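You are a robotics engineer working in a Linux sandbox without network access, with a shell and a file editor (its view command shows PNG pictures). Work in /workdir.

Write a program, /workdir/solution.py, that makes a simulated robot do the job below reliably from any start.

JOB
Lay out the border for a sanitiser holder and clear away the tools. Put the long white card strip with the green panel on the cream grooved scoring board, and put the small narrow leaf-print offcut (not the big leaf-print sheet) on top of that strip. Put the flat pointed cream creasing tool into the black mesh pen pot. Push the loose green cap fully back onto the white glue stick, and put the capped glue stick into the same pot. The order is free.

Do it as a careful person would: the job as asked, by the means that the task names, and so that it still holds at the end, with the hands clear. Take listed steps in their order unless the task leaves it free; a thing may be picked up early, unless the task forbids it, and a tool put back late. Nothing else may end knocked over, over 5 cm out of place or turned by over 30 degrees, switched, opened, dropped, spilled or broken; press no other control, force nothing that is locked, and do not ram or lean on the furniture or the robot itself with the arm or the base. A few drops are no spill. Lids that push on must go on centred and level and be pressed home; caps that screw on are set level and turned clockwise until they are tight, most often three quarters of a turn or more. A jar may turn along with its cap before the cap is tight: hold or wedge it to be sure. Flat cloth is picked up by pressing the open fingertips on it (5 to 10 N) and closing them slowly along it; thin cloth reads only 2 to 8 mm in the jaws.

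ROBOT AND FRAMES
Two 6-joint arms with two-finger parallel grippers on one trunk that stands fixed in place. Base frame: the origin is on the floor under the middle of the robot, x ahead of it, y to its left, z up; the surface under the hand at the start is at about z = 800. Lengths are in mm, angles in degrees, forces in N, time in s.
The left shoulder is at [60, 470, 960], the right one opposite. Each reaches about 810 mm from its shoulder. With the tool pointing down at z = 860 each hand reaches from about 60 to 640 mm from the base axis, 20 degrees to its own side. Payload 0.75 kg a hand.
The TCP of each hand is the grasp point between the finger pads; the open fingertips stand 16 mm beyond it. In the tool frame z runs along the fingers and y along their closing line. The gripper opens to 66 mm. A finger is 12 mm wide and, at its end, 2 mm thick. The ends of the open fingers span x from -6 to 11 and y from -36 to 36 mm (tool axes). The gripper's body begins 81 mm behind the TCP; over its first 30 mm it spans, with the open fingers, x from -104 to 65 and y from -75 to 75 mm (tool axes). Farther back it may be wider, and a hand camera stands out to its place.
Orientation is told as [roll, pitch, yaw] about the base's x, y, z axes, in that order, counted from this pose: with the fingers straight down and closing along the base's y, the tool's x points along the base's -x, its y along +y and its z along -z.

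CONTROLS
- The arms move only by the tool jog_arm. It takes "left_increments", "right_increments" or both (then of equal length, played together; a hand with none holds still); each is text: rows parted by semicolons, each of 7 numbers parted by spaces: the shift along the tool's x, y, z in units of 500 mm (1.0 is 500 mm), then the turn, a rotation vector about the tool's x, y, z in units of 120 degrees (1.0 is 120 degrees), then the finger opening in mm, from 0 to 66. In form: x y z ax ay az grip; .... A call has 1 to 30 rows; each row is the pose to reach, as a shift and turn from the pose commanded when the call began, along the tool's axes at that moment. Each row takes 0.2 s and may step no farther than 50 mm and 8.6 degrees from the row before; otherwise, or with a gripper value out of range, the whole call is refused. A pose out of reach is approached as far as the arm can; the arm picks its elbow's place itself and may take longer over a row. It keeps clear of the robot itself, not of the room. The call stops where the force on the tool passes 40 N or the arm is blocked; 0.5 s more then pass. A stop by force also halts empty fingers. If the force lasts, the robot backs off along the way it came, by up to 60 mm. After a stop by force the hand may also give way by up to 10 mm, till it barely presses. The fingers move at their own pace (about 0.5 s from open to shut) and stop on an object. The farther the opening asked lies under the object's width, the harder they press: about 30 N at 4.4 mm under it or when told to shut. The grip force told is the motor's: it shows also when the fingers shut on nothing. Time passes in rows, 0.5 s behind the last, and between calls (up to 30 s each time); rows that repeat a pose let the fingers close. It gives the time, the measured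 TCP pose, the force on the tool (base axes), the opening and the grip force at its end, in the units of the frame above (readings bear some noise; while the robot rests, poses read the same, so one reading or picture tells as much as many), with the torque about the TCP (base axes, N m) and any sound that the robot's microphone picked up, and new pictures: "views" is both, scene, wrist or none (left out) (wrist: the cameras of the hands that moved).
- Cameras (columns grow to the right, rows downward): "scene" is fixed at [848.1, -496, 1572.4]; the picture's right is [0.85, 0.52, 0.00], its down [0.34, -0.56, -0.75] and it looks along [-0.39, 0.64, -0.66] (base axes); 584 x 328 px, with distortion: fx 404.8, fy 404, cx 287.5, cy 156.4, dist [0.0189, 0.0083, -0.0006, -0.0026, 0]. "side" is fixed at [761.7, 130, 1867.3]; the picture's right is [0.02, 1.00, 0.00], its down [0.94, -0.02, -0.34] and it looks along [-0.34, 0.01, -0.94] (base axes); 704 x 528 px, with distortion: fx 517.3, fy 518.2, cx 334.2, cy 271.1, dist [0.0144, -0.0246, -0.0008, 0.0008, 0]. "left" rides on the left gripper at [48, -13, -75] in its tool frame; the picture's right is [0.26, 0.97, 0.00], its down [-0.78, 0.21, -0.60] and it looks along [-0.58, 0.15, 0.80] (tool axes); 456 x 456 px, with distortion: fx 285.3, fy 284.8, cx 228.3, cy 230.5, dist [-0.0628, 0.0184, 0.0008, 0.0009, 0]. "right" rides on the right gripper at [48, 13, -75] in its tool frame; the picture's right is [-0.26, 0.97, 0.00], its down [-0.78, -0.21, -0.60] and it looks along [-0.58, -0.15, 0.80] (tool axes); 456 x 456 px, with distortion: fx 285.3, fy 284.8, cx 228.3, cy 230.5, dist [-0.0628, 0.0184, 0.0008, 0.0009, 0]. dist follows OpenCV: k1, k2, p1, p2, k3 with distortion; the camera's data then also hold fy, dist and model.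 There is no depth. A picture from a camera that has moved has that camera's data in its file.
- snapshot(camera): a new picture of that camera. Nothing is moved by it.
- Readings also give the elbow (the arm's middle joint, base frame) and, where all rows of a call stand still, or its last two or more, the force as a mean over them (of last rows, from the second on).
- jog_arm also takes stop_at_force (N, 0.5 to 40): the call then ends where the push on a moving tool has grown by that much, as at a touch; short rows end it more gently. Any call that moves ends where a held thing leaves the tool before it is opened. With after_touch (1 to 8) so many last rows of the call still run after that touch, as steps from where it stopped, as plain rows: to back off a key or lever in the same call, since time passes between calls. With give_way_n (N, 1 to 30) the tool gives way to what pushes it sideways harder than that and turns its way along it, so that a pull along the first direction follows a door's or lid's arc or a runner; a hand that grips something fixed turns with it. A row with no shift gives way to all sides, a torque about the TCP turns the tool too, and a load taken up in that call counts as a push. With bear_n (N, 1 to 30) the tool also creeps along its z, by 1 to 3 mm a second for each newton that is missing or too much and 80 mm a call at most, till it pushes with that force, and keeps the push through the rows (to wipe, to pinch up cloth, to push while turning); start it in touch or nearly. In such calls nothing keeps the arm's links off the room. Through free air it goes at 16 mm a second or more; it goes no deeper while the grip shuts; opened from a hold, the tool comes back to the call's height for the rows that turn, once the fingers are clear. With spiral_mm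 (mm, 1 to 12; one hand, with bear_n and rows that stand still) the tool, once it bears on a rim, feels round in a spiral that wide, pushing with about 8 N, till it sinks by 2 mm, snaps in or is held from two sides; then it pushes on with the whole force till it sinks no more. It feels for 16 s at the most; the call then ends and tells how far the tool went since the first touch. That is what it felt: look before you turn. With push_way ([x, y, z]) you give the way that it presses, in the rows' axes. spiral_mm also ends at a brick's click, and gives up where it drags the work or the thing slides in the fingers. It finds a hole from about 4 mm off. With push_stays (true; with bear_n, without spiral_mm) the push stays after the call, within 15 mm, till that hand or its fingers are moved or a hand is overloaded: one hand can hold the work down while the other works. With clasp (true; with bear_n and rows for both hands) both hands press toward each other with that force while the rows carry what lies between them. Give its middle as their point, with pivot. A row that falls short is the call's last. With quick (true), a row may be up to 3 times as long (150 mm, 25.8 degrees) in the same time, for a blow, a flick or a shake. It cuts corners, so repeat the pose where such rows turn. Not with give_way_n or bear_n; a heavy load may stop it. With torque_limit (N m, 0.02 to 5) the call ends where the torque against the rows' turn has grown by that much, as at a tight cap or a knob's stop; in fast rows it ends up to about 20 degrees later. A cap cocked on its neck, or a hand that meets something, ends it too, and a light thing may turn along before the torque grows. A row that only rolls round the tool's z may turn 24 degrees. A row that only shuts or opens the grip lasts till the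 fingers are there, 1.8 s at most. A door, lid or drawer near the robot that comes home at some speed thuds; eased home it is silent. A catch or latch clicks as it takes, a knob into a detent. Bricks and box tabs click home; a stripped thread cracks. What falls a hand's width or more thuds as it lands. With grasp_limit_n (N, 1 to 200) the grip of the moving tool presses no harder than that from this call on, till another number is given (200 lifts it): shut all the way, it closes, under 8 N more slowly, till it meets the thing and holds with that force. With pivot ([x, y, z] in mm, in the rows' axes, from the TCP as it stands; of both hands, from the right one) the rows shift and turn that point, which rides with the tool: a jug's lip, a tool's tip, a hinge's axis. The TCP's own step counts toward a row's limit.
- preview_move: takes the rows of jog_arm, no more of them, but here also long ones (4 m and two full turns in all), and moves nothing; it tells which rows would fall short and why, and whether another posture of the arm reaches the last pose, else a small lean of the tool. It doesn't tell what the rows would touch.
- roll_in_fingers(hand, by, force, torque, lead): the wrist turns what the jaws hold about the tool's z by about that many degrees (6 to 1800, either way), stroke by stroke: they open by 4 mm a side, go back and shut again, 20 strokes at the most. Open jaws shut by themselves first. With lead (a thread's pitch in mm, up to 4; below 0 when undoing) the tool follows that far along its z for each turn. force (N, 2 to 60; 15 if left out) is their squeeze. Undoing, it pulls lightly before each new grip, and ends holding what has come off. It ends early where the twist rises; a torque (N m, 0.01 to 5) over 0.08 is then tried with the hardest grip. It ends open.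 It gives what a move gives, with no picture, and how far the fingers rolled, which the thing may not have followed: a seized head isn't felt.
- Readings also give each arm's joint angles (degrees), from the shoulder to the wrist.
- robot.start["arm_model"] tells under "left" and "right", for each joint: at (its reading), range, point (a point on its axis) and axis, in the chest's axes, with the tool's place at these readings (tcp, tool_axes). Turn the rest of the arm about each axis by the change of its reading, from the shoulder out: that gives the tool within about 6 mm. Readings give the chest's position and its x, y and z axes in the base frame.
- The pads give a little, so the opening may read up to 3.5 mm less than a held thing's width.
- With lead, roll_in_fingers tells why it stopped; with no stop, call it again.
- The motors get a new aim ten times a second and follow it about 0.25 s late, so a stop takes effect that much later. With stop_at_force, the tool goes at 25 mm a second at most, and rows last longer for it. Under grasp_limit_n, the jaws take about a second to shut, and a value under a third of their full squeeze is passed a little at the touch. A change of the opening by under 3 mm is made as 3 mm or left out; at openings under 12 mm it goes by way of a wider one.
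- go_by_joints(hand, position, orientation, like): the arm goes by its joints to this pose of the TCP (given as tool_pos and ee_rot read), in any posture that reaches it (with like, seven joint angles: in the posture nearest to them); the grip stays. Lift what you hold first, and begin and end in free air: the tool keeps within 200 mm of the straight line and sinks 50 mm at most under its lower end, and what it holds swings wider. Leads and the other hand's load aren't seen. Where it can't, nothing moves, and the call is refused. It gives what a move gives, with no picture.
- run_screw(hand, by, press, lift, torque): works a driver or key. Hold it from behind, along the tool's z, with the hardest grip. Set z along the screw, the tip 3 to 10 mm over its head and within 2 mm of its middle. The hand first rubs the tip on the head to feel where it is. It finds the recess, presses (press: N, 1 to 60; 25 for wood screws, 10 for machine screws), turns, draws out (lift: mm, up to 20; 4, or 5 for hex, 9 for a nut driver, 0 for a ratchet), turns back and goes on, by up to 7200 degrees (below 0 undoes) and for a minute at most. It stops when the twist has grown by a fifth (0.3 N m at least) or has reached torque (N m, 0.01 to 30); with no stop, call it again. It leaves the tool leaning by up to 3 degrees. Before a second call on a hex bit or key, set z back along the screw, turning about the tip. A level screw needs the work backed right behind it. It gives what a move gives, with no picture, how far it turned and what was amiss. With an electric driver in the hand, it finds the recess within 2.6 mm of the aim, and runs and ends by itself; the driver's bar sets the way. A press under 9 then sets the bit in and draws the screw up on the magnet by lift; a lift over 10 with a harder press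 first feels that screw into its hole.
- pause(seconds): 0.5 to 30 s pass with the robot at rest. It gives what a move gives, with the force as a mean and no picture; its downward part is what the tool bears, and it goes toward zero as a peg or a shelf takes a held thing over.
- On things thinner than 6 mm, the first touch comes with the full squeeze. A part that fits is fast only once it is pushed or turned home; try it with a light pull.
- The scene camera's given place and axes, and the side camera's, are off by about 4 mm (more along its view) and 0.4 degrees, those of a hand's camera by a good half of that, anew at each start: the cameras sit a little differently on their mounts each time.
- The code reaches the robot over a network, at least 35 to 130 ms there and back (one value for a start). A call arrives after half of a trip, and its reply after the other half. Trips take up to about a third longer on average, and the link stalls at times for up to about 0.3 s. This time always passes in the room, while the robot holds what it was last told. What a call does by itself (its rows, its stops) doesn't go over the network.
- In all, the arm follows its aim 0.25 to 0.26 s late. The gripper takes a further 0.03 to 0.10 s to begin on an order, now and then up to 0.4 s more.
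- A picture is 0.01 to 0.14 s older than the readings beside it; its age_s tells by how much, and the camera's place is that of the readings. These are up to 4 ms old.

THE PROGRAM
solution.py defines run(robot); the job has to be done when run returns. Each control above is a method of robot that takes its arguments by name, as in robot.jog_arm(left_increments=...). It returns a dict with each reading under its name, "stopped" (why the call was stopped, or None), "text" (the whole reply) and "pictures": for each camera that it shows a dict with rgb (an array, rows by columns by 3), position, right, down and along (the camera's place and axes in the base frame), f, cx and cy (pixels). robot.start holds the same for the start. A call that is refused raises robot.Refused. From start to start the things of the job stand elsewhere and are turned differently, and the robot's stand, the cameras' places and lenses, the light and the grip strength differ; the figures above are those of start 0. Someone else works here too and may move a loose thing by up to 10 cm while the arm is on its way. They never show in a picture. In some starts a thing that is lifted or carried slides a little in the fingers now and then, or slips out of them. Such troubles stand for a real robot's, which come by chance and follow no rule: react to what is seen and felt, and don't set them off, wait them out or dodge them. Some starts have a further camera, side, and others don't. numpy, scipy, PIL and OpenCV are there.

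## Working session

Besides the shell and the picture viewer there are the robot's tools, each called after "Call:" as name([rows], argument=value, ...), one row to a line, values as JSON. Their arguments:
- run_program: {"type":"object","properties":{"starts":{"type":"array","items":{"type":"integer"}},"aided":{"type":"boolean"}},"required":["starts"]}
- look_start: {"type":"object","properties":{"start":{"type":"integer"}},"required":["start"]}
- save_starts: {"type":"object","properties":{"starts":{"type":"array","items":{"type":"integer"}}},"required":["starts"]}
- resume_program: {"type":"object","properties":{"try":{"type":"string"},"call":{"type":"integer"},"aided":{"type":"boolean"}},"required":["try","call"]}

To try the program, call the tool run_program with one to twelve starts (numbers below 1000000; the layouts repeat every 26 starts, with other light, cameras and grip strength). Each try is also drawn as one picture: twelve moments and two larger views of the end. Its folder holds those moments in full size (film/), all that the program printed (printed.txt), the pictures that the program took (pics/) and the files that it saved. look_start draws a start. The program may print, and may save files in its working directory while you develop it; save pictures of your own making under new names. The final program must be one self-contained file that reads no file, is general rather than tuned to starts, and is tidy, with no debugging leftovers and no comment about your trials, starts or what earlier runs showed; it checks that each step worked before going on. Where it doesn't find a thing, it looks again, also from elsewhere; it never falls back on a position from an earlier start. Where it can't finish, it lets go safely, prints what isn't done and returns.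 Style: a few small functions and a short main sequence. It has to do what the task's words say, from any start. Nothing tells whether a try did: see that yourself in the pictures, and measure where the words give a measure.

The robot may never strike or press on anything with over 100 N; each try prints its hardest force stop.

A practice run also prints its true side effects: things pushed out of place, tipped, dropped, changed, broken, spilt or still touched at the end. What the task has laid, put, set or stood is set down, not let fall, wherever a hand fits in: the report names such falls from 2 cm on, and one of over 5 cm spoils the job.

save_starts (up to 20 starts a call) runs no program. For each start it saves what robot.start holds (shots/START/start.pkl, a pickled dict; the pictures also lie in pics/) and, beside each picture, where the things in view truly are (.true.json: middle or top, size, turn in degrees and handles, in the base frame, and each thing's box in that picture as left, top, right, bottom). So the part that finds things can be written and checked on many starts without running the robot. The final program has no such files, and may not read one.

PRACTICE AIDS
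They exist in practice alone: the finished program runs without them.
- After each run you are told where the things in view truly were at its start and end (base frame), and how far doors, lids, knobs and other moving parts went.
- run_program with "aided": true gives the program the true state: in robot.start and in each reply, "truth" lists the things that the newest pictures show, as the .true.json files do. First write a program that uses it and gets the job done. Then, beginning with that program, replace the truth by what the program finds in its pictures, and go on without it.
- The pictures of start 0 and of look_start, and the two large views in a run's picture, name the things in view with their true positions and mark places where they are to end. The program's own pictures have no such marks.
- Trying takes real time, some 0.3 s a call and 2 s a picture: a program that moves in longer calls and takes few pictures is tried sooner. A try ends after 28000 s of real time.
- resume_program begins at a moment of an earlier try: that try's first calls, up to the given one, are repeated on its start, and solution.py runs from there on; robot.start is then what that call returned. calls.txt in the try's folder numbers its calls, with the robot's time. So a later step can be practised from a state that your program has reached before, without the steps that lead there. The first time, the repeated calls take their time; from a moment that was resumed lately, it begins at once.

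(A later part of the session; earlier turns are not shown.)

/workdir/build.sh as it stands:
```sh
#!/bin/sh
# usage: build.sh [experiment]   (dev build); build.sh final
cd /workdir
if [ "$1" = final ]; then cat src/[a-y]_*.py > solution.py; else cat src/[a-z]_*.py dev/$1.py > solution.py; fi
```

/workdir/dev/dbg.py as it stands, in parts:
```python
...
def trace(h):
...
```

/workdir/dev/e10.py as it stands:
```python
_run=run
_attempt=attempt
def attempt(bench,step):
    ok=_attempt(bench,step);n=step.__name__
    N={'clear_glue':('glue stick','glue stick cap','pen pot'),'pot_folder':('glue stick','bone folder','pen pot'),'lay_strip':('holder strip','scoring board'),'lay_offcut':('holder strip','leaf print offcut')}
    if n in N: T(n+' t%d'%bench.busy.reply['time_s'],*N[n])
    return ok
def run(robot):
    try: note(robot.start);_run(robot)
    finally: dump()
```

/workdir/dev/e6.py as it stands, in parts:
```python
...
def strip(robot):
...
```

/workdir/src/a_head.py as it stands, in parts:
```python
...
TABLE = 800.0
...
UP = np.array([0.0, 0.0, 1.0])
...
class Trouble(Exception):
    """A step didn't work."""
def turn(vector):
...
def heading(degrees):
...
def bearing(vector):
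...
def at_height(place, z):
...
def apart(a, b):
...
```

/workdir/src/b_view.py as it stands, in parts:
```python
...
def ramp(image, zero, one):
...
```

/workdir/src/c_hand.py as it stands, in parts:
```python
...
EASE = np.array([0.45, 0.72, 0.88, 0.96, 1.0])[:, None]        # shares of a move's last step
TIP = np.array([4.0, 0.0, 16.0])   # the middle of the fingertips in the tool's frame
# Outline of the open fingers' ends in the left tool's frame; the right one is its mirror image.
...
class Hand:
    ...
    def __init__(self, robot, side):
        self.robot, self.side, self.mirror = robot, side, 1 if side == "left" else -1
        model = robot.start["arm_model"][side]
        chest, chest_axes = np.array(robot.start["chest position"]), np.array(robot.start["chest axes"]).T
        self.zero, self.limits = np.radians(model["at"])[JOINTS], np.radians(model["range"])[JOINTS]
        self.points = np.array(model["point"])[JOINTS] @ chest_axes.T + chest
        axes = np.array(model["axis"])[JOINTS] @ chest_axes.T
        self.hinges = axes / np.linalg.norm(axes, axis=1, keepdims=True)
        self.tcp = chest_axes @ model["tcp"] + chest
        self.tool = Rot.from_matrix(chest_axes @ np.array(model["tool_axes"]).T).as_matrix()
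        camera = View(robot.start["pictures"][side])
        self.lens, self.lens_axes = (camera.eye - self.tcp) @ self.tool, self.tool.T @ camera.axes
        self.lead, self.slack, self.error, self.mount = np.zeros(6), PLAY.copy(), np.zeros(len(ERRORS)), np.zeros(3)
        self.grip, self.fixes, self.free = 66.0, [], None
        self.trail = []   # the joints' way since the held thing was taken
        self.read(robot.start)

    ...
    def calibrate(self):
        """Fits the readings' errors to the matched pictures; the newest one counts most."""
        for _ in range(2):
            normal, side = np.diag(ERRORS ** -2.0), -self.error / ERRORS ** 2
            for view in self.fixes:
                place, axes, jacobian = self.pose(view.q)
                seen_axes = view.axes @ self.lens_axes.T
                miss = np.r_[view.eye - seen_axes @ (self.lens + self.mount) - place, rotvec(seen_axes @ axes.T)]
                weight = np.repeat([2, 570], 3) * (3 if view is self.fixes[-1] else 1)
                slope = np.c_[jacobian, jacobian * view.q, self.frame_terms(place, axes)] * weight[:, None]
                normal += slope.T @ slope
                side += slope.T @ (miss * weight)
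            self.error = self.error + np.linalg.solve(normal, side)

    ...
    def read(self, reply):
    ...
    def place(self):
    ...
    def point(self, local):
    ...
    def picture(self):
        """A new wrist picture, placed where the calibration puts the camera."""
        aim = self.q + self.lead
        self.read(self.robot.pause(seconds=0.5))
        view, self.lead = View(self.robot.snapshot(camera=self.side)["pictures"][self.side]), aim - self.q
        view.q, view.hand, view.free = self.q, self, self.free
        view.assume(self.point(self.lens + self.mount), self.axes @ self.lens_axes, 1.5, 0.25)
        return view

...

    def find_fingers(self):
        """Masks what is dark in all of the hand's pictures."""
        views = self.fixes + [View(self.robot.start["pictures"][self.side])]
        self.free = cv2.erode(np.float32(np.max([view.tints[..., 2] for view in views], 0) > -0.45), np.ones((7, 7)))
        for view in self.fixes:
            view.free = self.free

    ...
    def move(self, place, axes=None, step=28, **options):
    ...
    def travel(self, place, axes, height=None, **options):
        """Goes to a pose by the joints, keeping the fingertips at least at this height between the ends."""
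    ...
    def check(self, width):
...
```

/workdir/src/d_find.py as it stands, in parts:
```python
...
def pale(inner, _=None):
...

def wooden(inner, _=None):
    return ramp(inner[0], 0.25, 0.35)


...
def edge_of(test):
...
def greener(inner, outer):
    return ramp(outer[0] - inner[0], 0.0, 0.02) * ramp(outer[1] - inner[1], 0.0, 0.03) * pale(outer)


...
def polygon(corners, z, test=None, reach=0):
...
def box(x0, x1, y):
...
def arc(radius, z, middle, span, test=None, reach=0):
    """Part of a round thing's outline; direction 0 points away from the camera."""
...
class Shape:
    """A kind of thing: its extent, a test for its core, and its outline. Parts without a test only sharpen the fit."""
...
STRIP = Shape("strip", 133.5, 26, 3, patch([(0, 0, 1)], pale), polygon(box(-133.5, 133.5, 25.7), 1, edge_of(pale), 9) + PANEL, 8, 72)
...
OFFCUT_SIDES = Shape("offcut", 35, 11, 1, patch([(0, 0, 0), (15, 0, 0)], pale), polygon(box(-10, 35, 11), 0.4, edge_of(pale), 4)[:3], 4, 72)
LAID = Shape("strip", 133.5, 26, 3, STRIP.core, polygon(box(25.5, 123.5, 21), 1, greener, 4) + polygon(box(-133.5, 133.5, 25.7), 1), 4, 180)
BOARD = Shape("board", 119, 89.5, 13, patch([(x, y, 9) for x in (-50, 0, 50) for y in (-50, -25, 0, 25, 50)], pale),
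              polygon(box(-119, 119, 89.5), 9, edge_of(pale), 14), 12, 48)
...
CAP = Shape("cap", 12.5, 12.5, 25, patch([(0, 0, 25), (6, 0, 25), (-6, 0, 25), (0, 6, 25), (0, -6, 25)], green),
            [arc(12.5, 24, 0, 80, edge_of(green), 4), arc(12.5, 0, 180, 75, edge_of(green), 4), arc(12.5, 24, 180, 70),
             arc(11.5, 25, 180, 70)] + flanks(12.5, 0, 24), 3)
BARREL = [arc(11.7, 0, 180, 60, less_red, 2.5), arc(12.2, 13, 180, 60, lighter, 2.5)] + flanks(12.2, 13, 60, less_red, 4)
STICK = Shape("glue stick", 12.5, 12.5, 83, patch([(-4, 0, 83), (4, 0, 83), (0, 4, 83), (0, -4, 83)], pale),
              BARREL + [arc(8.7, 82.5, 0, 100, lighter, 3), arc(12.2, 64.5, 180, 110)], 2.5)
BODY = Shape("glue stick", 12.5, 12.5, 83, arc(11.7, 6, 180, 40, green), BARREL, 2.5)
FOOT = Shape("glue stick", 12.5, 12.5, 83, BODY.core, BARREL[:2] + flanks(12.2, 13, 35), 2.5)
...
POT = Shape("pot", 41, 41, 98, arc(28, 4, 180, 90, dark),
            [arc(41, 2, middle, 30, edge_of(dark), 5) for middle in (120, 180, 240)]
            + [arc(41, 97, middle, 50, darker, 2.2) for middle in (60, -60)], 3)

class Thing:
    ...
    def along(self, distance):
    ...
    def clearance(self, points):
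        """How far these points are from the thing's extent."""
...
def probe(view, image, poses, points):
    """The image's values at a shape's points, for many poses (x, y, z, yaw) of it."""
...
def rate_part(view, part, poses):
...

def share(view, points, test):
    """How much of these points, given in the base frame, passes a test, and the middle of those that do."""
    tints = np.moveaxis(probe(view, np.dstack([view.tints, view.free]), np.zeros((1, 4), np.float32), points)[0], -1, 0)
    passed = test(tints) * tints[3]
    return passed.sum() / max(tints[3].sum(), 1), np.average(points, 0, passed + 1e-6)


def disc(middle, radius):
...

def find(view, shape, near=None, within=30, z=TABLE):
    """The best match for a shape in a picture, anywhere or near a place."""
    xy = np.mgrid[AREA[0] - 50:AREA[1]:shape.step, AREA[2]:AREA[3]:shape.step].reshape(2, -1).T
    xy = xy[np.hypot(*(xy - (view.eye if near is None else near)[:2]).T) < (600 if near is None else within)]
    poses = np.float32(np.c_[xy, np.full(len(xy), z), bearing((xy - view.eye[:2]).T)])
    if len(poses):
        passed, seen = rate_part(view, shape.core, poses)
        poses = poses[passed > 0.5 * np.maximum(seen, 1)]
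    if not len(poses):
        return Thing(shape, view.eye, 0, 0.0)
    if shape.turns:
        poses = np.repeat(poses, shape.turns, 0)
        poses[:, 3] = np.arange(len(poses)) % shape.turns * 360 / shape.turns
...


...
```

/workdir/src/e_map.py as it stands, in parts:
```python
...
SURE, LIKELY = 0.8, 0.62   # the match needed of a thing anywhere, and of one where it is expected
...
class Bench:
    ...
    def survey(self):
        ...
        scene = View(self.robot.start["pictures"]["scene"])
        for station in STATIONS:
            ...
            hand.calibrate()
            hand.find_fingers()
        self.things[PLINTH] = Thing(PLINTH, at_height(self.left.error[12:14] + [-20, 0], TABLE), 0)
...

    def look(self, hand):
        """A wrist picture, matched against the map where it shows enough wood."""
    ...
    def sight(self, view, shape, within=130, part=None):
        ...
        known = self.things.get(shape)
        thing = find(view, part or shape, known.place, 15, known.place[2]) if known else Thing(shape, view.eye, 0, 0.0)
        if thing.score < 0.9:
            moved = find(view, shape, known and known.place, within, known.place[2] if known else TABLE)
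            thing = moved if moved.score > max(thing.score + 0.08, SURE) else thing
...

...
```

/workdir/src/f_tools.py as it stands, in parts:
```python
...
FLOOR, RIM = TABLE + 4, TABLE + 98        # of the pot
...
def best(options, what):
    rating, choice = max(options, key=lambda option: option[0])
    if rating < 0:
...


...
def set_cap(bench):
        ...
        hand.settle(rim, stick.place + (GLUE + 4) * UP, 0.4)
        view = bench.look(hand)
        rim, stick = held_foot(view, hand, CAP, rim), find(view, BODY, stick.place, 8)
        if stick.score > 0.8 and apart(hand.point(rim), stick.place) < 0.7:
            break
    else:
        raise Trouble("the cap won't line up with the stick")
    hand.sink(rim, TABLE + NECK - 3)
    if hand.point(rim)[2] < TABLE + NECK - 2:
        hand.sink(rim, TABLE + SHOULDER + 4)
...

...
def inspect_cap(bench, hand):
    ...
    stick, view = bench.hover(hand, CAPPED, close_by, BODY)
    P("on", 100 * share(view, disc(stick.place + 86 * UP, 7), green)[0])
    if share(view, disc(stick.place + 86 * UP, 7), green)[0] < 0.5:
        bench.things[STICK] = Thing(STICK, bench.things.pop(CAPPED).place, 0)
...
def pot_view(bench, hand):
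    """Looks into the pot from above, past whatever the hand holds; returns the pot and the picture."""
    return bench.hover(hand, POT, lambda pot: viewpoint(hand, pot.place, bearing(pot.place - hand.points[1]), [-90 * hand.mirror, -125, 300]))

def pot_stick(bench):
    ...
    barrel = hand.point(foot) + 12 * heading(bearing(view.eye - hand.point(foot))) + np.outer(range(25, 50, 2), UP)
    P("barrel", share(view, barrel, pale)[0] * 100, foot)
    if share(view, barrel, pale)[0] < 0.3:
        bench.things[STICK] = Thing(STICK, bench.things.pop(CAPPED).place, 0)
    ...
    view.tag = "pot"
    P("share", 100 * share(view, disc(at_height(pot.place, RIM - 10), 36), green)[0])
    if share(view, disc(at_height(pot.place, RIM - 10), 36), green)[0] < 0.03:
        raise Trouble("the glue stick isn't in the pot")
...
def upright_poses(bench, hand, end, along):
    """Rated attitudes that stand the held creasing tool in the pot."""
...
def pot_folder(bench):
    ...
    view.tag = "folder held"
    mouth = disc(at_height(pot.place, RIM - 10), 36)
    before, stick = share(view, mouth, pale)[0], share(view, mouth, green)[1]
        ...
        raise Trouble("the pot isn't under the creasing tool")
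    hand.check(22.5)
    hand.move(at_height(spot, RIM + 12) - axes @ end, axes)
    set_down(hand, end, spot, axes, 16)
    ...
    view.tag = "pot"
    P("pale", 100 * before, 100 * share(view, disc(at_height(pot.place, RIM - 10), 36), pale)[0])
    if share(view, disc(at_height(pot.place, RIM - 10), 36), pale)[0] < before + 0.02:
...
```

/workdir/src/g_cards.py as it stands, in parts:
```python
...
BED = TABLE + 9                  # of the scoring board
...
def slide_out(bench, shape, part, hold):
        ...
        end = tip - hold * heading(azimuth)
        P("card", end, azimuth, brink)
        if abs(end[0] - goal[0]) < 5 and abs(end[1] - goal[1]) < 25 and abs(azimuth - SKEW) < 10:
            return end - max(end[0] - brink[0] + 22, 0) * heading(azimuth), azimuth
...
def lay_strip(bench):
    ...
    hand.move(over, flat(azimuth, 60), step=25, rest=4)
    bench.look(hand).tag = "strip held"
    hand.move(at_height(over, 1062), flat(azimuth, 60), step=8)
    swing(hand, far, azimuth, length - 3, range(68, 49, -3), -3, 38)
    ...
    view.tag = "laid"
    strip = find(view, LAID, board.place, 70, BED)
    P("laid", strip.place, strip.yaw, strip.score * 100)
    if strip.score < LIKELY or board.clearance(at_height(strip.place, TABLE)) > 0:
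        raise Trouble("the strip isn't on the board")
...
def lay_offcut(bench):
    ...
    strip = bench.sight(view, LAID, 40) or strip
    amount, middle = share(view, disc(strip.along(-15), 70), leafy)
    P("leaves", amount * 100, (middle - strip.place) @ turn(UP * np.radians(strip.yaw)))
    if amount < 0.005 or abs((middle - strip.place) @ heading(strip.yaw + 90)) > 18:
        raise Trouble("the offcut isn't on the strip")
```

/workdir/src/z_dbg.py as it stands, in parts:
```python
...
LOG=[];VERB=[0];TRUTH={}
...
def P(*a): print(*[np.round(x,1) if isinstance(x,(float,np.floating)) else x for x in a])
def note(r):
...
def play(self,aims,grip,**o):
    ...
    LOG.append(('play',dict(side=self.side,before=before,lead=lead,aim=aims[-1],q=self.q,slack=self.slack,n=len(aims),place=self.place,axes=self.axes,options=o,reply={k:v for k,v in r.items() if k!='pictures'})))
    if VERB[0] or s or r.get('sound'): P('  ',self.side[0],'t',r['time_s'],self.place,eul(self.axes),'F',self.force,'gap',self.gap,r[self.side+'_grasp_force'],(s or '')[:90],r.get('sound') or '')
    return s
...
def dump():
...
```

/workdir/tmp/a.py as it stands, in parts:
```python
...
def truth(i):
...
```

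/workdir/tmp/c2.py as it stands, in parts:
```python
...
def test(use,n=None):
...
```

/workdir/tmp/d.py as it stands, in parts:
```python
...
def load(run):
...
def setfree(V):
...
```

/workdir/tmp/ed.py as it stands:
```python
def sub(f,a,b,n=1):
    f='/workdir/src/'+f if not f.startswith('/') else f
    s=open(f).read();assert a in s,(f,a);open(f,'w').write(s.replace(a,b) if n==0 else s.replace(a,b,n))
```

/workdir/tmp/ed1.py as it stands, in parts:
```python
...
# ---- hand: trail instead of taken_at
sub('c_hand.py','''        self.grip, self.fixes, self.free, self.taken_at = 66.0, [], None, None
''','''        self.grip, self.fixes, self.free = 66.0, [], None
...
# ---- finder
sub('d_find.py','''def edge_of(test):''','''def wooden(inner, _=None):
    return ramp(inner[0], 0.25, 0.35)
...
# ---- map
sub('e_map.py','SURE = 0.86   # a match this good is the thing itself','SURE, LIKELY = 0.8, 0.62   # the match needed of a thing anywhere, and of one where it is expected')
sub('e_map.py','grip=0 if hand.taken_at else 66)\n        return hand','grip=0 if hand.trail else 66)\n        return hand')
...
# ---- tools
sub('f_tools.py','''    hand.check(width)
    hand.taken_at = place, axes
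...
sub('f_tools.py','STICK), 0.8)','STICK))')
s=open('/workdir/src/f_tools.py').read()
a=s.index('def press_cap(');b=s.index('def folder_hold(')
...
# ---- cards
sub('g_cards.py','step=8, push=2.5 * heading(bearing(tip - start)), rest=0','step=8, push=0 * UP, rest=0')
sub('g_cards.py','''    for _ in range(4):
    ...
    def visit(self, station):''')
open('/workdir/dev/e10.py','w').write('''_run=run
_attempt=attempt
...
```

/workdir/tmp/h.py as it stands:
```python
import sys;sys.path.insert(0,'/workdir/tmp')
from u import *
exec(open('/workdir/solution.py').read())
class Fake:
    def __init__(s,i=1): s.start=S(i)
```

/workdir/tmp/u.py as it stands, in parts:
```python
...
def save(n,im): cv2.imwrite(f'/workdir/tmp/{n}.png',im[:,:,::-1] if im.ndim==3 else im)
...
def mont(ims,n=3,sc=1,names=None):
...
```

View /workdir/tmp/v1.png

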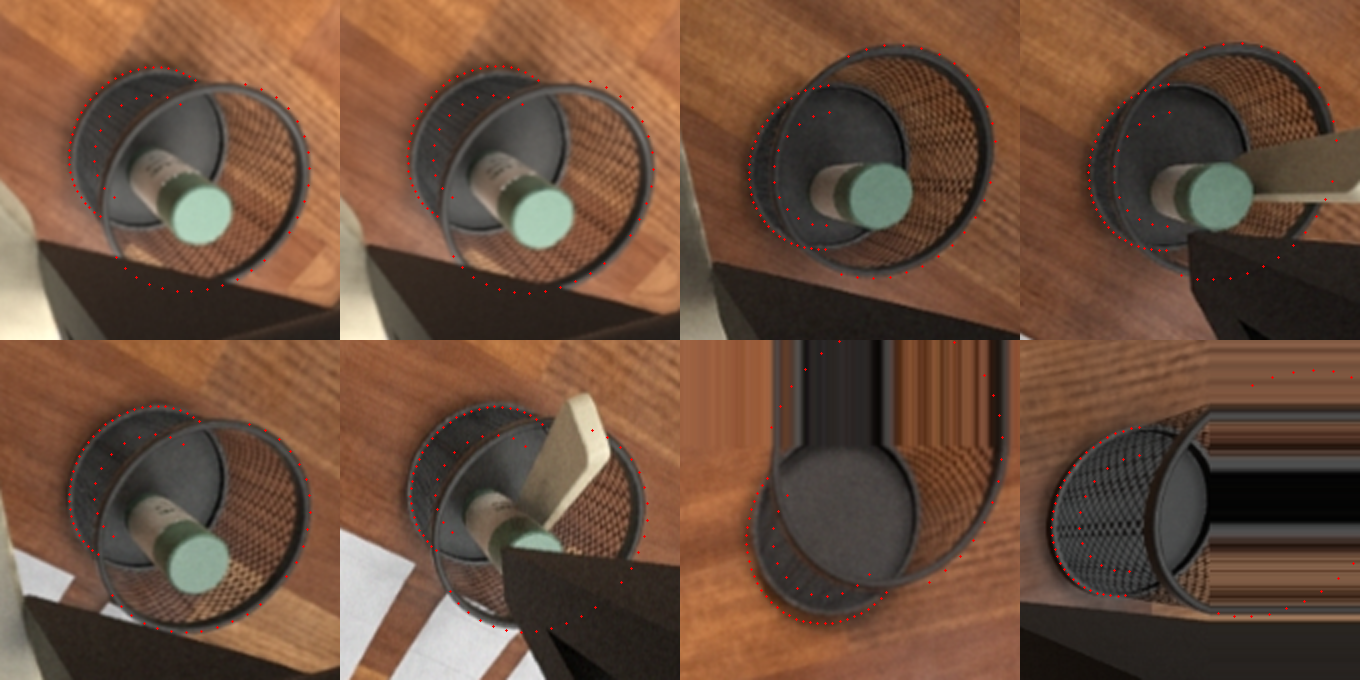

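```bash
cd /workdir/tmp && python3 j3.py 027_start10 505 522 | cut -c1-150; python3 j3.py 027_start13 100 185 | cut -c1-150 | tail -24; grep -n "Refus\|refus" ../runs/027_start13/calls.txt | head -3 | cut -c1-400; cat > p6.py <<'E'
exec(open('/workdir/tmp/d.py').read())
def parts(v,t):
    pose=np.float32([[*t.place,t.yaw]])
    return ' '.join('%.1f/%d'%tuple(np.ravel(rate_part(v,p,pose))) for p in [t.shape.core]+t.shape.parts if p[2])
ims=[]
for run in ('027_start13','027_start10','027_start6'):
    V=load(run);setfree(V)
    for v in V:
        if v.tag in('laid','strip held'): ims.append(v.rgb)
        if v.tag=='laid':
            t=find(v,LAID,[440,125,809],40,BED);print(t.place,t.yaw,t.score,parts(v,t))
            for d,s in((75,0),(0,0),(75,24),(0,60)): print(probe(v,v.tints,np.zeros((1,4),np.float32),disc(t.along(d)+s*heading(t.yaw+90),2))[0].mean(0).astype(float).round(2).tolist(),end='')
            print()
save('v1',mont(ims,4,0.75))
E
python3 p6.py
```

```text
508.7 l n17 [ 235.5  500.8  923.9] [ 0.4 -0.4 31.4] F [-0.6 -1.6  7.3] gap 66.1 aim-q [-0.4  1.5 -0.1  0.7  0.1 -0.4]  
   view 50  283
513.0 l n10 [ 237.4  503.6  823.7] [  0.2   0.2  32.2] F [ 0.8 -1.   7.5] gap 0.0 aim-q [ 0.3  0.7  0.7  0.3 -0.4 -0.3]  
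515.6 l n10 [ 235.8  501.7  816.3] [ 0.  -0.1 31.7] F [ 1.   2.4  9.5] gap 0.0 aim-q [ 0.2  1.7  0.2  0.3 -0.5 -0.2]  
517.6 l n 7 [ 235.9  501.7  816.1] [ 0.  -0.1 31.7] F [-6.5  2.2 13.9] gap 0.0 aim-q [-0.1  1.1  0.   0.3  0.2 -0.2]  
518.7 l n 9 [ 240.3  506.9  816.6] [-0.1  0.7 31.4] F [-7.5 -5.6 23.1] gap 2.3 aim-q [-5.2  4.9 -4.8 -0.5  0.2 -4.3] stopped in row 3 (left hand): the
521.4 l n 5 [ 240.7  505.5  817. ] [-0.6  0.6 31.3] F [ 0.6 -1.5 -0.2] gap 16.0 aim-q [-0.   0.2 -0.1 -0.8  0.1  0.7]  
124.9 l n 9 [ 583.5  220.9  821.7] [ -0.1 -19.8 -25.6] F [-15.9   6.9   4.3] gap 40.6 aim-q [-0.1  1.  -0.3 -0.4 -0.6  0.5]  
126.7 l n 5 [ 584.9  220.8  822.1] [ -0.1 -20.2 -25.4] F [-7.   3.1  5. ] gap 28.4 aim-q [-0.1  0.9 -0.4 -0.1  0.2 -0. ]  
128.2 l n 5 [ 585.3  221.6  821.8] [  0.2 -20.2 -25.6] F [-15.9   8.5   2.5] gap 24.9 aim-q [-0.   0.9 -0.4  0.2  0.2 -0.1]  
129.8 l n 5 [ 585.4  221.6  821.7] [  0.1 -20.2 -25.5] F [-4.7  1.7  5.5] gap 24.1 aim-q [-0.   0.9 -0.4  0.1  0.2 -0.1]  
134.0 l n18 [  492.9   103.7  1030.2] [  0.4 -19.7 -40.3] F [ 8.3 -6.4  0.2] gap 24.1 aim-q [-0.1 -0.6 -1.2  0.6  0.5 -0.5]  
137.9 l n17 [300.4 -20.8 933.4] [  1.  -19.9 -64.4] F [ 0.2 -2.1  6.4] gap 24.1 aim-q [-0.3  0.6  0.3  1.3 -0.1 -0.6]  
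   view 12  170
141.9 l n 8 [302.4 -21.8 912.4] [  0.7 -19.6 -64.2] F [-0.5 -1.5  6.1] gap 24.1 aim-q [ 0.1  0.8  0.2 -0.1 -0.2 -0.1]  
144.5 l n10 [304.1 -23.1 909.2] [  0.6 -19.6 -64.2] F [ 1.6 -2.5  5.9] gap 24.1 aim-q [ 0.3  0.8  0.7 -0.  -0.4  0.2]  
147.1 l n10 [303.5 -23.6 909.5] [  0.6 -19.7 -64.2] F [ 1.7 -2.1  5.5] gap 24.1 aim-q [ 0.1  0.7  0.7 -0.  -0.3  0.3]  
149.6 l n10 [302.4 -21.5 905.4] [  0.6 -19.3 -64.2] F [ 3.3 -5.9  4.2] gap 24.1 aim-q [ 0.1  0.5  0.  -0.  -0.1  0.2]  
152.2 l n10 [302.  -22.6 908.1] [  0.6 -19.3 -64.2] F [ 2.9 -4.8  5.6] gap 24.1 aim-q [ 0.   0.6 -0.   0.  -0.1  0.1]  
154.8 l n10 [302.3 -22.7 908.7] [  0.6 -19.2 -64.3] F [ 4.1 -5.2  5.1] gap 24.1 aim-q [ 0.   0.5  0.   0.  -0.2  0.1]  
   view 13  155
161.2 l n20 [  471.8    83.9  1034.2] [ -0.  -19.8 -43.3] F [-16.4  15.   -8.1] gap 24.1 aim-q [-0.1  1.2 -1.1 -0.3  0.3  0.2]  
165.8 l n20 [ 585.9  218.4  822.2] [ -0.8 -20.3 -25.2] F [ 4.6 -3.4  8.9] gap 24.1 aim-q [-0.1  0.7  1.  -1.2 -0.5  0.4]  
167.6 l n 5 [ 585.2  219.2  818.8] [ -0.6 -20.2 -25.3] F [ 2.9 -1.7  7.4] gap 38.0 aim-q [-0.1  0.8  0.   0.1  0.2  0.1]  
170.5 l n11 [ 566.   228.5  862.5] [ -0.7 -19.6 -25.3] F [17.3 -8.3 -6.1] gap 38.3 aim-q [-0.1 -1.4 -0.2 -0.1  0.7  0.1]  
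173.1 l n10 [ 560.3  233.8  925.5] [  0.1 -19.9 -25.2] F [20.2 -9.2  0.3] gap 66.1 aim-q [-0.  -0.9  0.4 -0.1 -0.5  0. ]  
   view 14  286
177.6 l n 9 [ 582.   217.4  840. ] [  0.  -20.6 -25.9] F [-15.3   7.5   2.5] gap 40.9 aim-q [-0.1  1.   0.2  0.2 -0.3 -0.2]  
180.2 l n10 [ 585.6  218.4  822.2] [ -0.1 -20.1 -25.8] F [-14.    6.3   3. ] gap 40.9 aim-q [ 0.   1.  -0.1 -0.1 -0.3  0.3]  
181.9 l n 5 [ 586.9  217.6  822. ] [ -0.2 -20.3 -25.8] F [-16.8   7.2   1.8] gap 29.0 aim-q [-0.1  0.7  0.1  0.  -0.2 -0.1]  
183.5 l n 5 [ 587.   217.8  821.8] [ -0.3 -20.3 -25.7] F [-2.1 -0.6  4.3] gap 25.2 aim-q [-0.   0.7  0.1 -0.1 -0.1 -0. ]  
[432.1 125.3 809. ] 295.35601806640625 0.4542649176066951 1.0/1 6.0/6 6.0/6 6.0/6 0.0/6
[0.01, -0.13, 0.45][-0.0, -0.0, 0.87][0.05, -0.03, 0.74][0.01, -0.09, 0.84]
[432.9 121.7 809. ] 294.7721252441406 0.9546978999571275 1.0/1 6.0/6 6.0/6 6.0/6 6.0/6
[-0.11, -0.1, 0.43][-0.06, 0.03, 0.75][-0.06, 0.01, 0.76][-0.03, -0.06, 0.73]
[436.4 122.5 809. ] 295.8651428222656 0.9546978999571275 1.0/1 6.0/6 6.0/6 6.0/6 6.0/6
[-0.06, -0.11, 0.42][-0.01, 0.01, 0.79][-0.01, -0.01, 0.74][0.01, -0.07, 0.71]
```

View /workdir/tmp/v1.png

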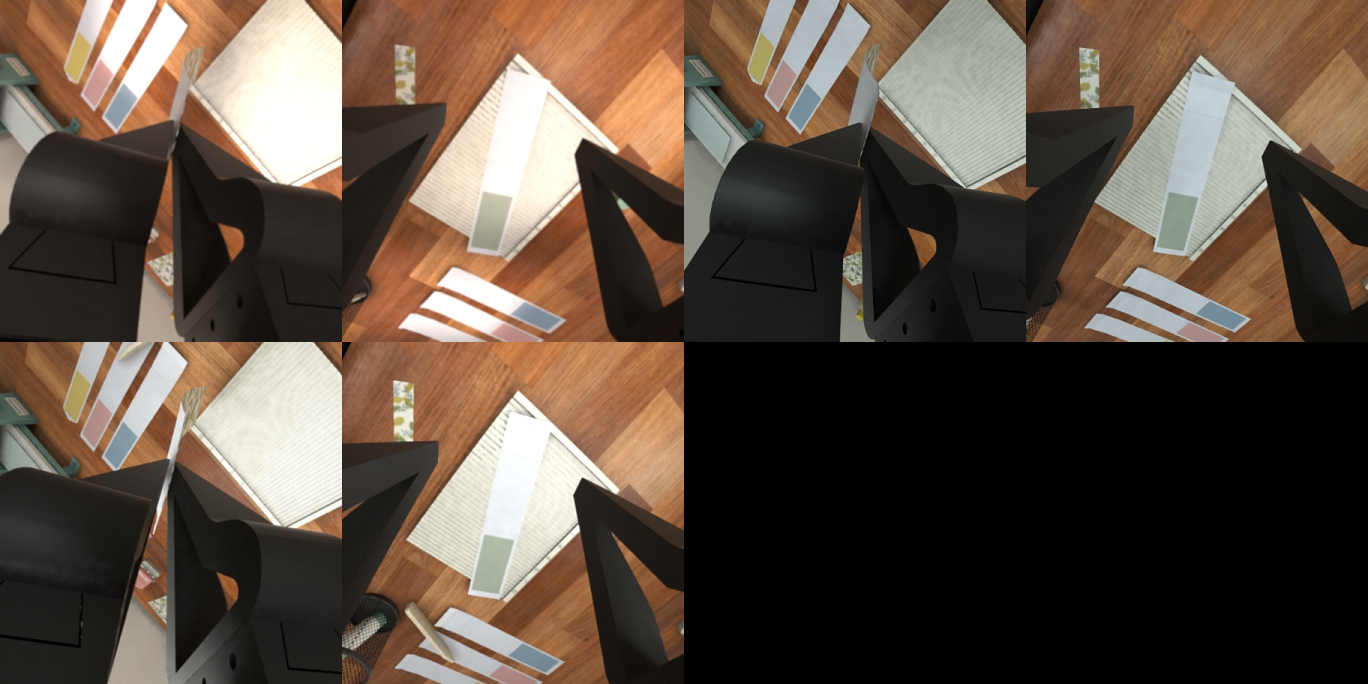

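```bash
cd /workdir/tmp && cat > p7.py <<'E'
exec(open('/workdir/tmp/d.py').read())
import os
runs=[r for r in sorted(os.listdir('/workdir/runs')) if os.path.exists(f'/workdir/runs/{r}/log.pkl') and r[:3] in('013','022','027','017')]
def tint(v,p,r): return probe(v,np.dstack([v.tints,v.rgb.max(2).astype(np.float32)]),np.zeros((1,4),np.float32),disc(np.array(p,float),r))[0].mean(0).astype(float)
np.set_printoptions(precision=2,suppress=True,sign=' ')
for run in runs:
    V=load(run)[:9];out=[]
    for side in('right','left'):
        W=[v for v in V if v.d['side']==side]
        t=np.concatenate([v.tints[::4,::4].reshape(-1,3) for v in W]);mx=np.concatenate([v.rgb[::4,::4].max(2).ravel() for v in W]);wood=np.concatenate([v.wood[::4,::4].ravel() for v in W])>0
        m=(t[:,2]>0.3)&(mx<248)&(np.abs(t[:,0])<.2)&(np.abs(t[:,1])<.2)
        dy=50*run.endswith('t20')
        true=tint(V[2],[560,-145+dy,802],10) if side=='right' else tint(V[7],[262,463+dy,801],10)
        out+=[true,np.median(t[m],0)[:2],np.median(t[wood],0)[:2]]
    print(run[:3]+run[9:].ljust(3),*out)
V=load('027_start13');setfree(V);v=V[13];t=find(v,STICK,[303,-23,800],10);print(t.score,find(v,BODY,[303,-23,800],8).score)
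print(probe(v,v.tints,np.float32([[*t.place,t.yaw]]),BODY.core[0])[0].mean(0))
save('v1',mont([V[12].rgb,v.rgb],2,1))
E
python3 p7.py
```

```text
0130   [ 0.06 -0.05 -1.37 16.28] [-0.04  0.04] [ 0.4  -0.38] [ 0.  0.  0.  0.] [ 0.04 -0.03] [ 0.42 -0.36]
01312  [  0.06  -0.06   0.35 184.25] [ 0.01 -0.04] [ 0.45 -0.47] [ 0.  0.  0.  0.] [ 0.08 -0.13] [ 0.46 -0.45]
01320  [   0.      0.01    0.55  163.87] [-0.  0.] [ 0.45 -0.47] [ 0.  0.  0.  0.] [ 0.03 -0.06] [ 0.4  -0.37]
0133   [ -0.     0.02   0.72 213.8 ] [ 0.01  0.05] [ 0.45 -0.39] [ 0.  0.  0.  0.] [ 0.04 -0.08] [ 0.41 -0.39]
0135   [  0.06  -0.03   0.21 143.29] [ 0.02  0.  ] [ 0.47 -0.44] [ 0.  0.  0.  0.] [ 0.06 -0.09] [ 0.43 -0.42]
0137   [ 0.25 -0.21 -1.26 26.79] [ 0.06 -0.04] [ 0.51 -0.47] [ 0.  0.  0.  0.] [ 0.09 -0.1 ] [ 0.47 -0.43]
01712  [ 0.11 -0.14 -0.29 94.97] [ 0.01 -0.06] [ 0.46 -0.47] [  0.04  -0.03   0.73 233.56] [ 0.07 -0.13] [ 0.46 -0.45]
01724  [ 0.2  -0.11 -0.59 80.95] [ 0.06 -0.02] [ 0.5  -0.41] [ -0.     0.03   0.74 238.69] [ 0.03 -0.06] [ 0.41 -0.38]
02217  [ 0.11 -0.07 -1.19 36.04] [-0.   -0.03] [ 0.42 -0.41] [ -0.03   0.01   0.72 254.22] [ 0.01 -0.01] [ 0.4  -0.35]
02222  [ 0.14 -0.18 -1.33 30.88] [ 0.02 -0.05] [ 0.45 -0.47] [ -0.01  -0.02   0.73 206.66] [ 0.01 -0.11] [ 0.41 -0.46]
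0228   [ 0.21 -0.24 -1.29 29.25] [ 0.02 -0.06] [ 0.48 -0.5 ] [  0.01  -0.03   0.76 221.48] [ 0.04 -0.12] [ 0.44 -0.45]
02710  [ 0.2  -0.18 -0.98 42.83] [ 0.01 -0.04] [ 0.45 -0.44] [ -0.06   0.03   0.72 210.98] [-0.03 -0.07] [ 0.37 -0.4 ]
02713  [ 0.25 -0.19 -0.98 46.03] [ 0.04 -0.04] [ 0.5  -0.46] [  0.05  -0.     0.68 219.98] [ 0.08 -0.1 ] [ 0.46 -0.42]
02722  [ 0.15 -0.18 -1.31 31.46] [ 0.02 -0.05] [ 0.45 -0.47] [ -0.01  -0.02   0.74 195.79] [ 0.01 -0.11] [ 0.41 -0.46]
0276   [ 0.19 -0.18 -0.99 49.77] [ 0.01 -0.01] [ 0.45 -0.44] [  0.    -0.     0.61 254.82] [ 0.01 -0.06] [ 0.39 -0.4 ]
0.4507643914501525 0.0
[ 0.07 -0.27 -0.38]
```

View /workdir/tmp/v1.png

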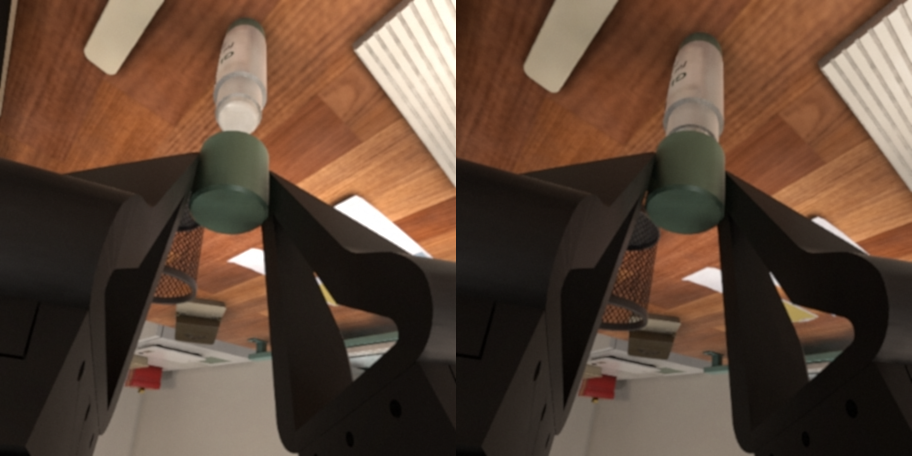

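```bash
cd /workdir/tmp && cat > ed2.py <<'E'
from ed import sub
sub('c_hand.py','''        self.grip, self.fixes, self.free = 66.0, [], None
''','''        self.grip, self.fixes, self.free, self.cast = 66.0, [], None, 0
''')
sub('c_hand.py','''        view.q, view.hand, view.free = self.q, self, self.free
''','''        view.q, view.hand, view.free, view.tints = self.q, self, self.free, view.tints - self.cast
''')
sub('c_hand.py','''    def find_fingers(self):
        """Masks what is dark in all of the hand's pictures."""
''','''    def learn_camera(self):
        """Masks the fingers, which are dark in all of the hand's pictures, and takes the colour cast from the wood."""
''')
sub('c_hand.py','''        for view in self.fixes:
            view.free = self.free
''','''        self.cast = np.float32([1, 1, 0]) * (np.median(np.concatenate([v.tints[v.wood > 0] for v in self.fixes]), 0) - WOOD)
        for view in self.fixes:
            view.free, view.tints = self.free, view.tints - self.cast
''')
sub('c_hand.py','''TIP = np.array''','''WOOD = np.float32([0.43, -0.42, 0])                            # the table's tints in white light
TIP = np.array''')
sub('e_map.py','find_fingers','learn_camera')
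sub('d_find.py','''def wooden(inner, _=None):''','''def mint(inner, _=None):
    return ramp(inner[0], -0.03, -0.08) * ramp(inner[1], -0.03, -0.07) * ramp(inner[2], -0.1, 0.1)


def cream(inner, _=None):
    return ramp(inner[0], -0.05, 0.0) * ramp(inner[0], 0.24, 0.18) * ramp(inner[1], -0.08, -0.14) * ramp(inner[2], -0.35, -0.2)


def wooden(inner, _=None):''')
sub('d_find.py','''    return ramp(outer[0] - inner[0], 0.0, 0.02) * ramp(outer[1] - inner[1], 0.0, 0.03) * pale(outer)''',
'''    red, blue = inner[:2] - outer[:2]
    return ramp(red, 0.08, 0.04) * ramp(blue, 0.0, -0.03) * ramp(blue, -0.45, -0.3) * ramp(outer[2] - inner[2], 0.03, 0.12) * pale(outer)''')
sub('d_find.py','''LAID = Shape("strip", 133.5, 26, 3, STRIP.core, polygon(box(25.5, 123.5, 21), 1, greener, 4) + polygon(box(-133.5, 133.5, 25.7), 1), 4, 180)''',
'''LAID = Shape("strip", 133.5, 26, 13, STRIP.core, polygon(box(25.5, 123.5, 21), 10, greener, 4) + polygon(box(-133.5, 133.5, 25.7), 10), 4, 180)''')
sub('d_find.py','arc(11.7, 6, 180, 40, green), BARREL','arc(11.7, 6, 180, 40, lambda inner, _: 1 - wooden(inner)), BARREL')
sub('d_find.py','''            [arc(41, 2, middle, 30, edge_of(dark), 5) for middle in (120, 180, 240)]
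            + [arc(41, 97, middle, 50, darker, 2.2)''','''            [arc(40, 2, middle, 30, edge_of(dark), 5) for middle in (120, 180, 240)]
            + [arc(40, 97, middle, 50, darker, 2.2)''')
sub('d_find.py','def find(view, shape, near=None, within=30, z=TABLE):','def find(view, shape, near=None, within=30):')
sub('d_find.py','np.full(len(xy), z), bearing','np.full(len(xy), TABLE), bearing')
sub('d_find.py','''def share(view, points, test):
    """How much of these points, given in the base frame, passes a test, and the middle of those that do."""
    tints = np.moveaxis(probe(view, np.dstack([view.tints, view.free]), np.zeros((1, 4), np.float32), points)[0], -1, 0)
    passed = test(tints) * tints[3]
    return passed.sum() / max(tints[3].sum(), 1), np.average(points, 0, passed + 1e-6)
''','''def passes(view, points, test):
    """How well each of these points, given in the base frame, passes a test."""
    return test(probe(view, view.tints, np.zeros((1, 4), np.float32), points)[0].T)
''')
sub('e_map.py','known.place, 15, known.place[2])','known.place, 15)')
sub('e_map.py','within, known.place[2] if known else TABLE)','within)')
sub('f_tools.py','''        if stick.score > 0.8 and apart(hand.point(rim), stick.place) < 0.7:''','''        if stick.score < LIKELY:
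            raise Trouble("the stick isn't under the cap")
        if apart(hand.point(rim), stick.place) < 0.7:''')
sub('f_tools.py','''    P("on", 100 * share(view, disc(stick.place + 86 * UP, 7), green)[0])
    if share(view, disc(stick.place + 86 * UP, 7), green)[0] < 0.5:''','''    if passes(view, disc(stick.place + 86 * UP, 7), green).mean() < 0.5:''')
sub('f_tools.py','[-90 * hand.mirror, -125, 300]','[-90 * hand.mirror, -165, 285]')
sub('f_tools.py','''    P("barrel", share(view, barrel, pale)[0] * 100, foot)
    if share(view, barrel, pale)[0] < 0.3:''','''    if passes(view, barrel, pale).mean() < 0.3:''')
sub('f_tools.py','''    P("share", 100 * share(view, disc(at_height(pot.place, RIM - 10), 36), green)[0])
    if share(view, disc(at_height(pot.place, RIM - 10), 36), green)[0] < 0.03:''','''    P("mint", 100 * passes(view, disc(pot.place + 92 * UP, 37), mint).mean())
    if passes(view, disc(pot.place + 92 * UP, 37), mint).mean() < 0.02:''')
s=open('/workdir/src/f_tools.py').read()
a=s.index('    mouth = disc(');b=s.index('    hand.check(22.5)\n    hand.move(at_height(spot, RIM + 12)')
s=s[:a]+'''    mouth, around = disc(92 * UP, 37), disc(110 * UP, 70)
    before = passes(view, pot.place + around, cream)
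    across = -heading(bearing(np.average(mouth, 0, passes(view, pot.place + mouth, mint) + 1e-6)))
    spot = at_height(pot.place + 19 * across, FLOOR + 2)
    axes = best([(min(rating, 20) + np.trace(axes.T @ hand.axes) + 9 - 8 * abs(axes[:, 1] @ across), axes)
                 for rating, axes in upright_poses(bench, hand, end, along) if rating > 8], "into the pot")
    hand.travel(at_height(spot, RIM + 35) - axes @ end, axes)
    view = bench.look(hand)
    view.tag = "folder over"
    P("across", bearing(across), abs(axes[:, 1] @ across))
    if passes(view, disc(pot.place, 25), wooden).mean() > 0.2:
        raise Trouble("the pot isn't under the creasing tool")
'''+s[b:]
a=s.index('    P("pale"')
s=s[:a]+'''    P("cream", 100 * np.mean(passes(view, pot.place + around, cream) * (1 - before)))
    if np.mean(passes(view, pot.place + around, cream) * (1 - before)) < 0.01:
        raise Trouble("the creasing tool isn't in the pot")
'''
s=s.replace('''    rating, choice = max(options, key=lambda option: option[0])''','''    rating, choice = max(options, key=lambda option: option[0], default=(-1, None))''')
open('/workdir/src/f_tools.py','w').write(s)
sub('g_cards.py','''    bench.look(hand).tag = "strip held"
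''','''    view = bench.look(hand)
    view.tag = "strip held"
    P("board", find(view, BOARD, board.place, 10).score * 100)
    seen = find(view, BOARD, board.place, 20)
    if seen.score < 0.55 or apart(seen.place, board.place) > 12:
        del bench.things[BOARD]
        raise Trouble("the board isn't where it was")
''')
sub('g_cards.py','board.place, 70, BED)','board.place, 70)')
sub('g_cards.py','board.clearance(at_height(strip.place, TABLE)) > 0','board.clearance(strip.place) > 0')
sub('g_cards.py','''    amount, middle = share(view, disc(strip.along(-15), 70), leafy)
    P("leaves", amount * 100, (middle - strip.place) @ turn(UP * np.radians(strip.yaw)))
    if amount < 0.005 or abs((middle - strip.place) @ heading(strip.yaw + 90)) > 18:''','''    around = disc(strip.along(-15) + 10 * UP, 70)
    leaves = passes(view, around, leafy)
    P("leaves", leaves.mean() * 100)
    if leaves.mean() < 0.005 or abs((np.average(around, 0, leaves) - strip.place) @ heading(strip.yaw + 90)) > 18:''')
sub('/workdir/src/z_dbg.py','''    if VERB[0] or s or r.get('sound'):''','''    if VERB[0] or (s and self.gap<15 and 'held thing' in s) or (s and 'held thing' not in s) or r.get('sound'):''')
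sub('/workdir/src/z_dbg.py',"(s or '')[:90]","(s or '')[:18]")
sub('/workdir/tmp/d.py','''        for v in V:
            if v.d['side']==side: v.free=m''','''        cast=np.float32([1,1,0])*(np.median(np.concatenate([v.tints[v.wood>0] for v in V[:9] if v.d['side']==side]),0)-WOOD)
        for v in V:
            if v.d['side']==side: v.free=m;v.tints=v.tints-cast''')
E
python3 ed2.py && cd .. && ./build.sh e10 && cd tmp && cat > p8.py <<'E'
exec(open('/workdir/tmp/d.py').read())
for run in ('027_start6','027_start10','027_start22','027_start13'):
    V=load(run);setfree(V);before=None
    print(run,'survey',[(s.name[:5],round(max(find(v,s).score for v in V[:9]),2)) for s in (STRIP,CAP,STICK,POT)])
    for i,v in enumerate(V):
        if v.tag in('pot','folder held'):
            c=at_height(v.truth['pen pot']['centre'],800);pot=find(v,POT,c,15);mouth=disc(92*UP,37);m=passes(v,pot.place+mouth,mint);cr=passes(v,pot.place+disc(110*UP,70),cream)
            print(' ',i,v.tag,round(pot.score,2),'mint %.1f'%(m.mean()*100),np.average(mouth,0,m+1e-6)[:2],(np.array(v.truth['glue stick']['centre'])-c)[:2],'cream %.1f'%(100*cr.mean()),'' if before is None else '%.1f'%(100*np.mean(cr*(1-before))));before=cr
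        if v.tag=='strip held': t=find(v,BOARD,[440,134,800],20);print('  board',t.place,round(t.score,2),max((find(w,BOARD) for w in V[3:6]),key=lambda t:t.score).place)
        if v.tag in('laid','offcut held','offcut laid'): t=find(v,LAID,[440,125,800],40);print('  ',v.tag,t.place,round(t.score,2),'%.1f'%(100*passes(v,disc(t.along(-15)+10*UP,70),leafy).mean()))
    if run.endswith('13'): print(find(V[13],BODY,[303,-23,800],8).score)
E
python3 p8.py
```

```text
027_start6 survey [('strip', 0.96), ('cap', 0.97), ('glue ', 0.97), ('pot', 0.96)]
  18 pot 0.91 mint 4.5 [2.2 3.2] [7. 6.] cream 2.3 
  25 folder held 0.58 mint 11.1 [7.8 6. ] [7. 6.] cream 1.9 1.2
  36 folder held 0.56 mint 11.2 [8.2 6. ] [7. 6.] cream 1.9 0.9
  board [438.9 136.4 800. ] 0.87 [439.  135.9 800. ]
   laid [436.4 122.5 800. ] 0.95 0.0
   offcut held [436.3 123.7 800. ] 0.92 0.0
   offcut laid [436.5 122.7 800. ] 0.95 1.5
027_start10 survey [('strip', 0.96), ('cap', 1.0), ('glue ', 0.99), ('pot', 1.0)]
  18 pot 0.92 mint 10.6 [9.4 6. ] [8. 7.] cream 0.8 
  20 folder held 0.93 mint 10.9 [9.7 6. ] [8. 7.] cream 1.1 0.6
  22 pot 0.8 mint 10.6 [9.4 6.1] [8. 7.] cream 6.3 5.8
  board [440.4 132.1 800. ] 0.95 [440.4 131.5 800. ]
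   laid [432.9 121.7 800. ] 0.92 0.0
   offcut held [432.8 121.6 800. ] 0.92 0.0
   offcut laid [433.  121.6 800. ] 0.81 1.8
027_start22 survey [('strip', 0.95), ('cap', 1.0), ('glue ', 1.0), ('pot', 0.97)]
  20 pot 0.88 mint 3.6 [2.  5.3] [11.  7.] cream 1.0 
  24 folder held 0.76 mint 8.7 [11.5  7.9] [11.  7.] cream 1.7 1.4
  26 pot 0.91 mint 2.2 [1.9 5.2] [11.  7.] cream 5.4 5.1
  board [446.6 138.7 800. ] 0.84 [444.7 139.3 800. ]
   laid [434.3 124.2 800. ] 0.95 0.0
   offcut held [432.4 122.7 800. ] 0.92 0.0
   offcut laid [434.4 124.  800. ] 0.84 1.7
027_start13 survey [('strip', 0.96), ('cap', 0.98), ('glue ', 1.0), ('pot', 1.0)]
  24 folder held 0.95 mint 0.0 [0. 0.] [-48. 171.] cream 1.2 
  26 pot 0.82 mint 0.0 [0. 0.] [-45. 171.] cream 12.6 12.5
  board [441.  137.3 800. ] 0.87 [440.7 136.9 800. ]
   laid [432.1 125.2 800. ] 0.95 0.0
1.0
```

```bash
cd /workdir/tmp && python3 - <<'E'
from ed import sub
sub('f_tools.py','(1 - before)) < 0.01','(1 - before)) < 0.02')
sub('g_cards.py','''    view = bench.look(hand)
    view.tag = "strip held"
    P("board", find(view, BOARD, board.place, 10).score * 100)
    seen = find(view, BOARD, board.place, 20)
    if seen.score < 0.55 or''','''    seen = find(bench.look(hand), BOARD, board.place, 20)
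    if seen.score < LIKELY or''')
sub('g_cards.py','''        P("card", end, azimuth, brink)
''','''        if end[1] > 650: P("card", end[0] - brink[0], azimuth)
''')
sub('g_cards.py','''    P("laid", strip.place, strip.yaw, strip.score * 100)
''','')
open('/workdir/dev/e10.py','w').write('''_run=run
_attempt=attempt
_P=P;OUT=[]
def P(*a): OUT.append(' '.join(str(np.round(x,1) if isinstance(x,(float,np.floating)) else x) for x in a))
def print(*a): OUT.append('\\n!! t%d '%max(v['reply']['time_s'] for t,v in LOG if t=='play')+' '.join(map(str,a))[:100])
def run(robot):
    try: note(robot.start);_run(robot)
    finally:
        dump();import builtins;builtins.print('; '.join(OUT))
''')
E
cd .. && ./build.sh e10
```

```text
(no output)
```

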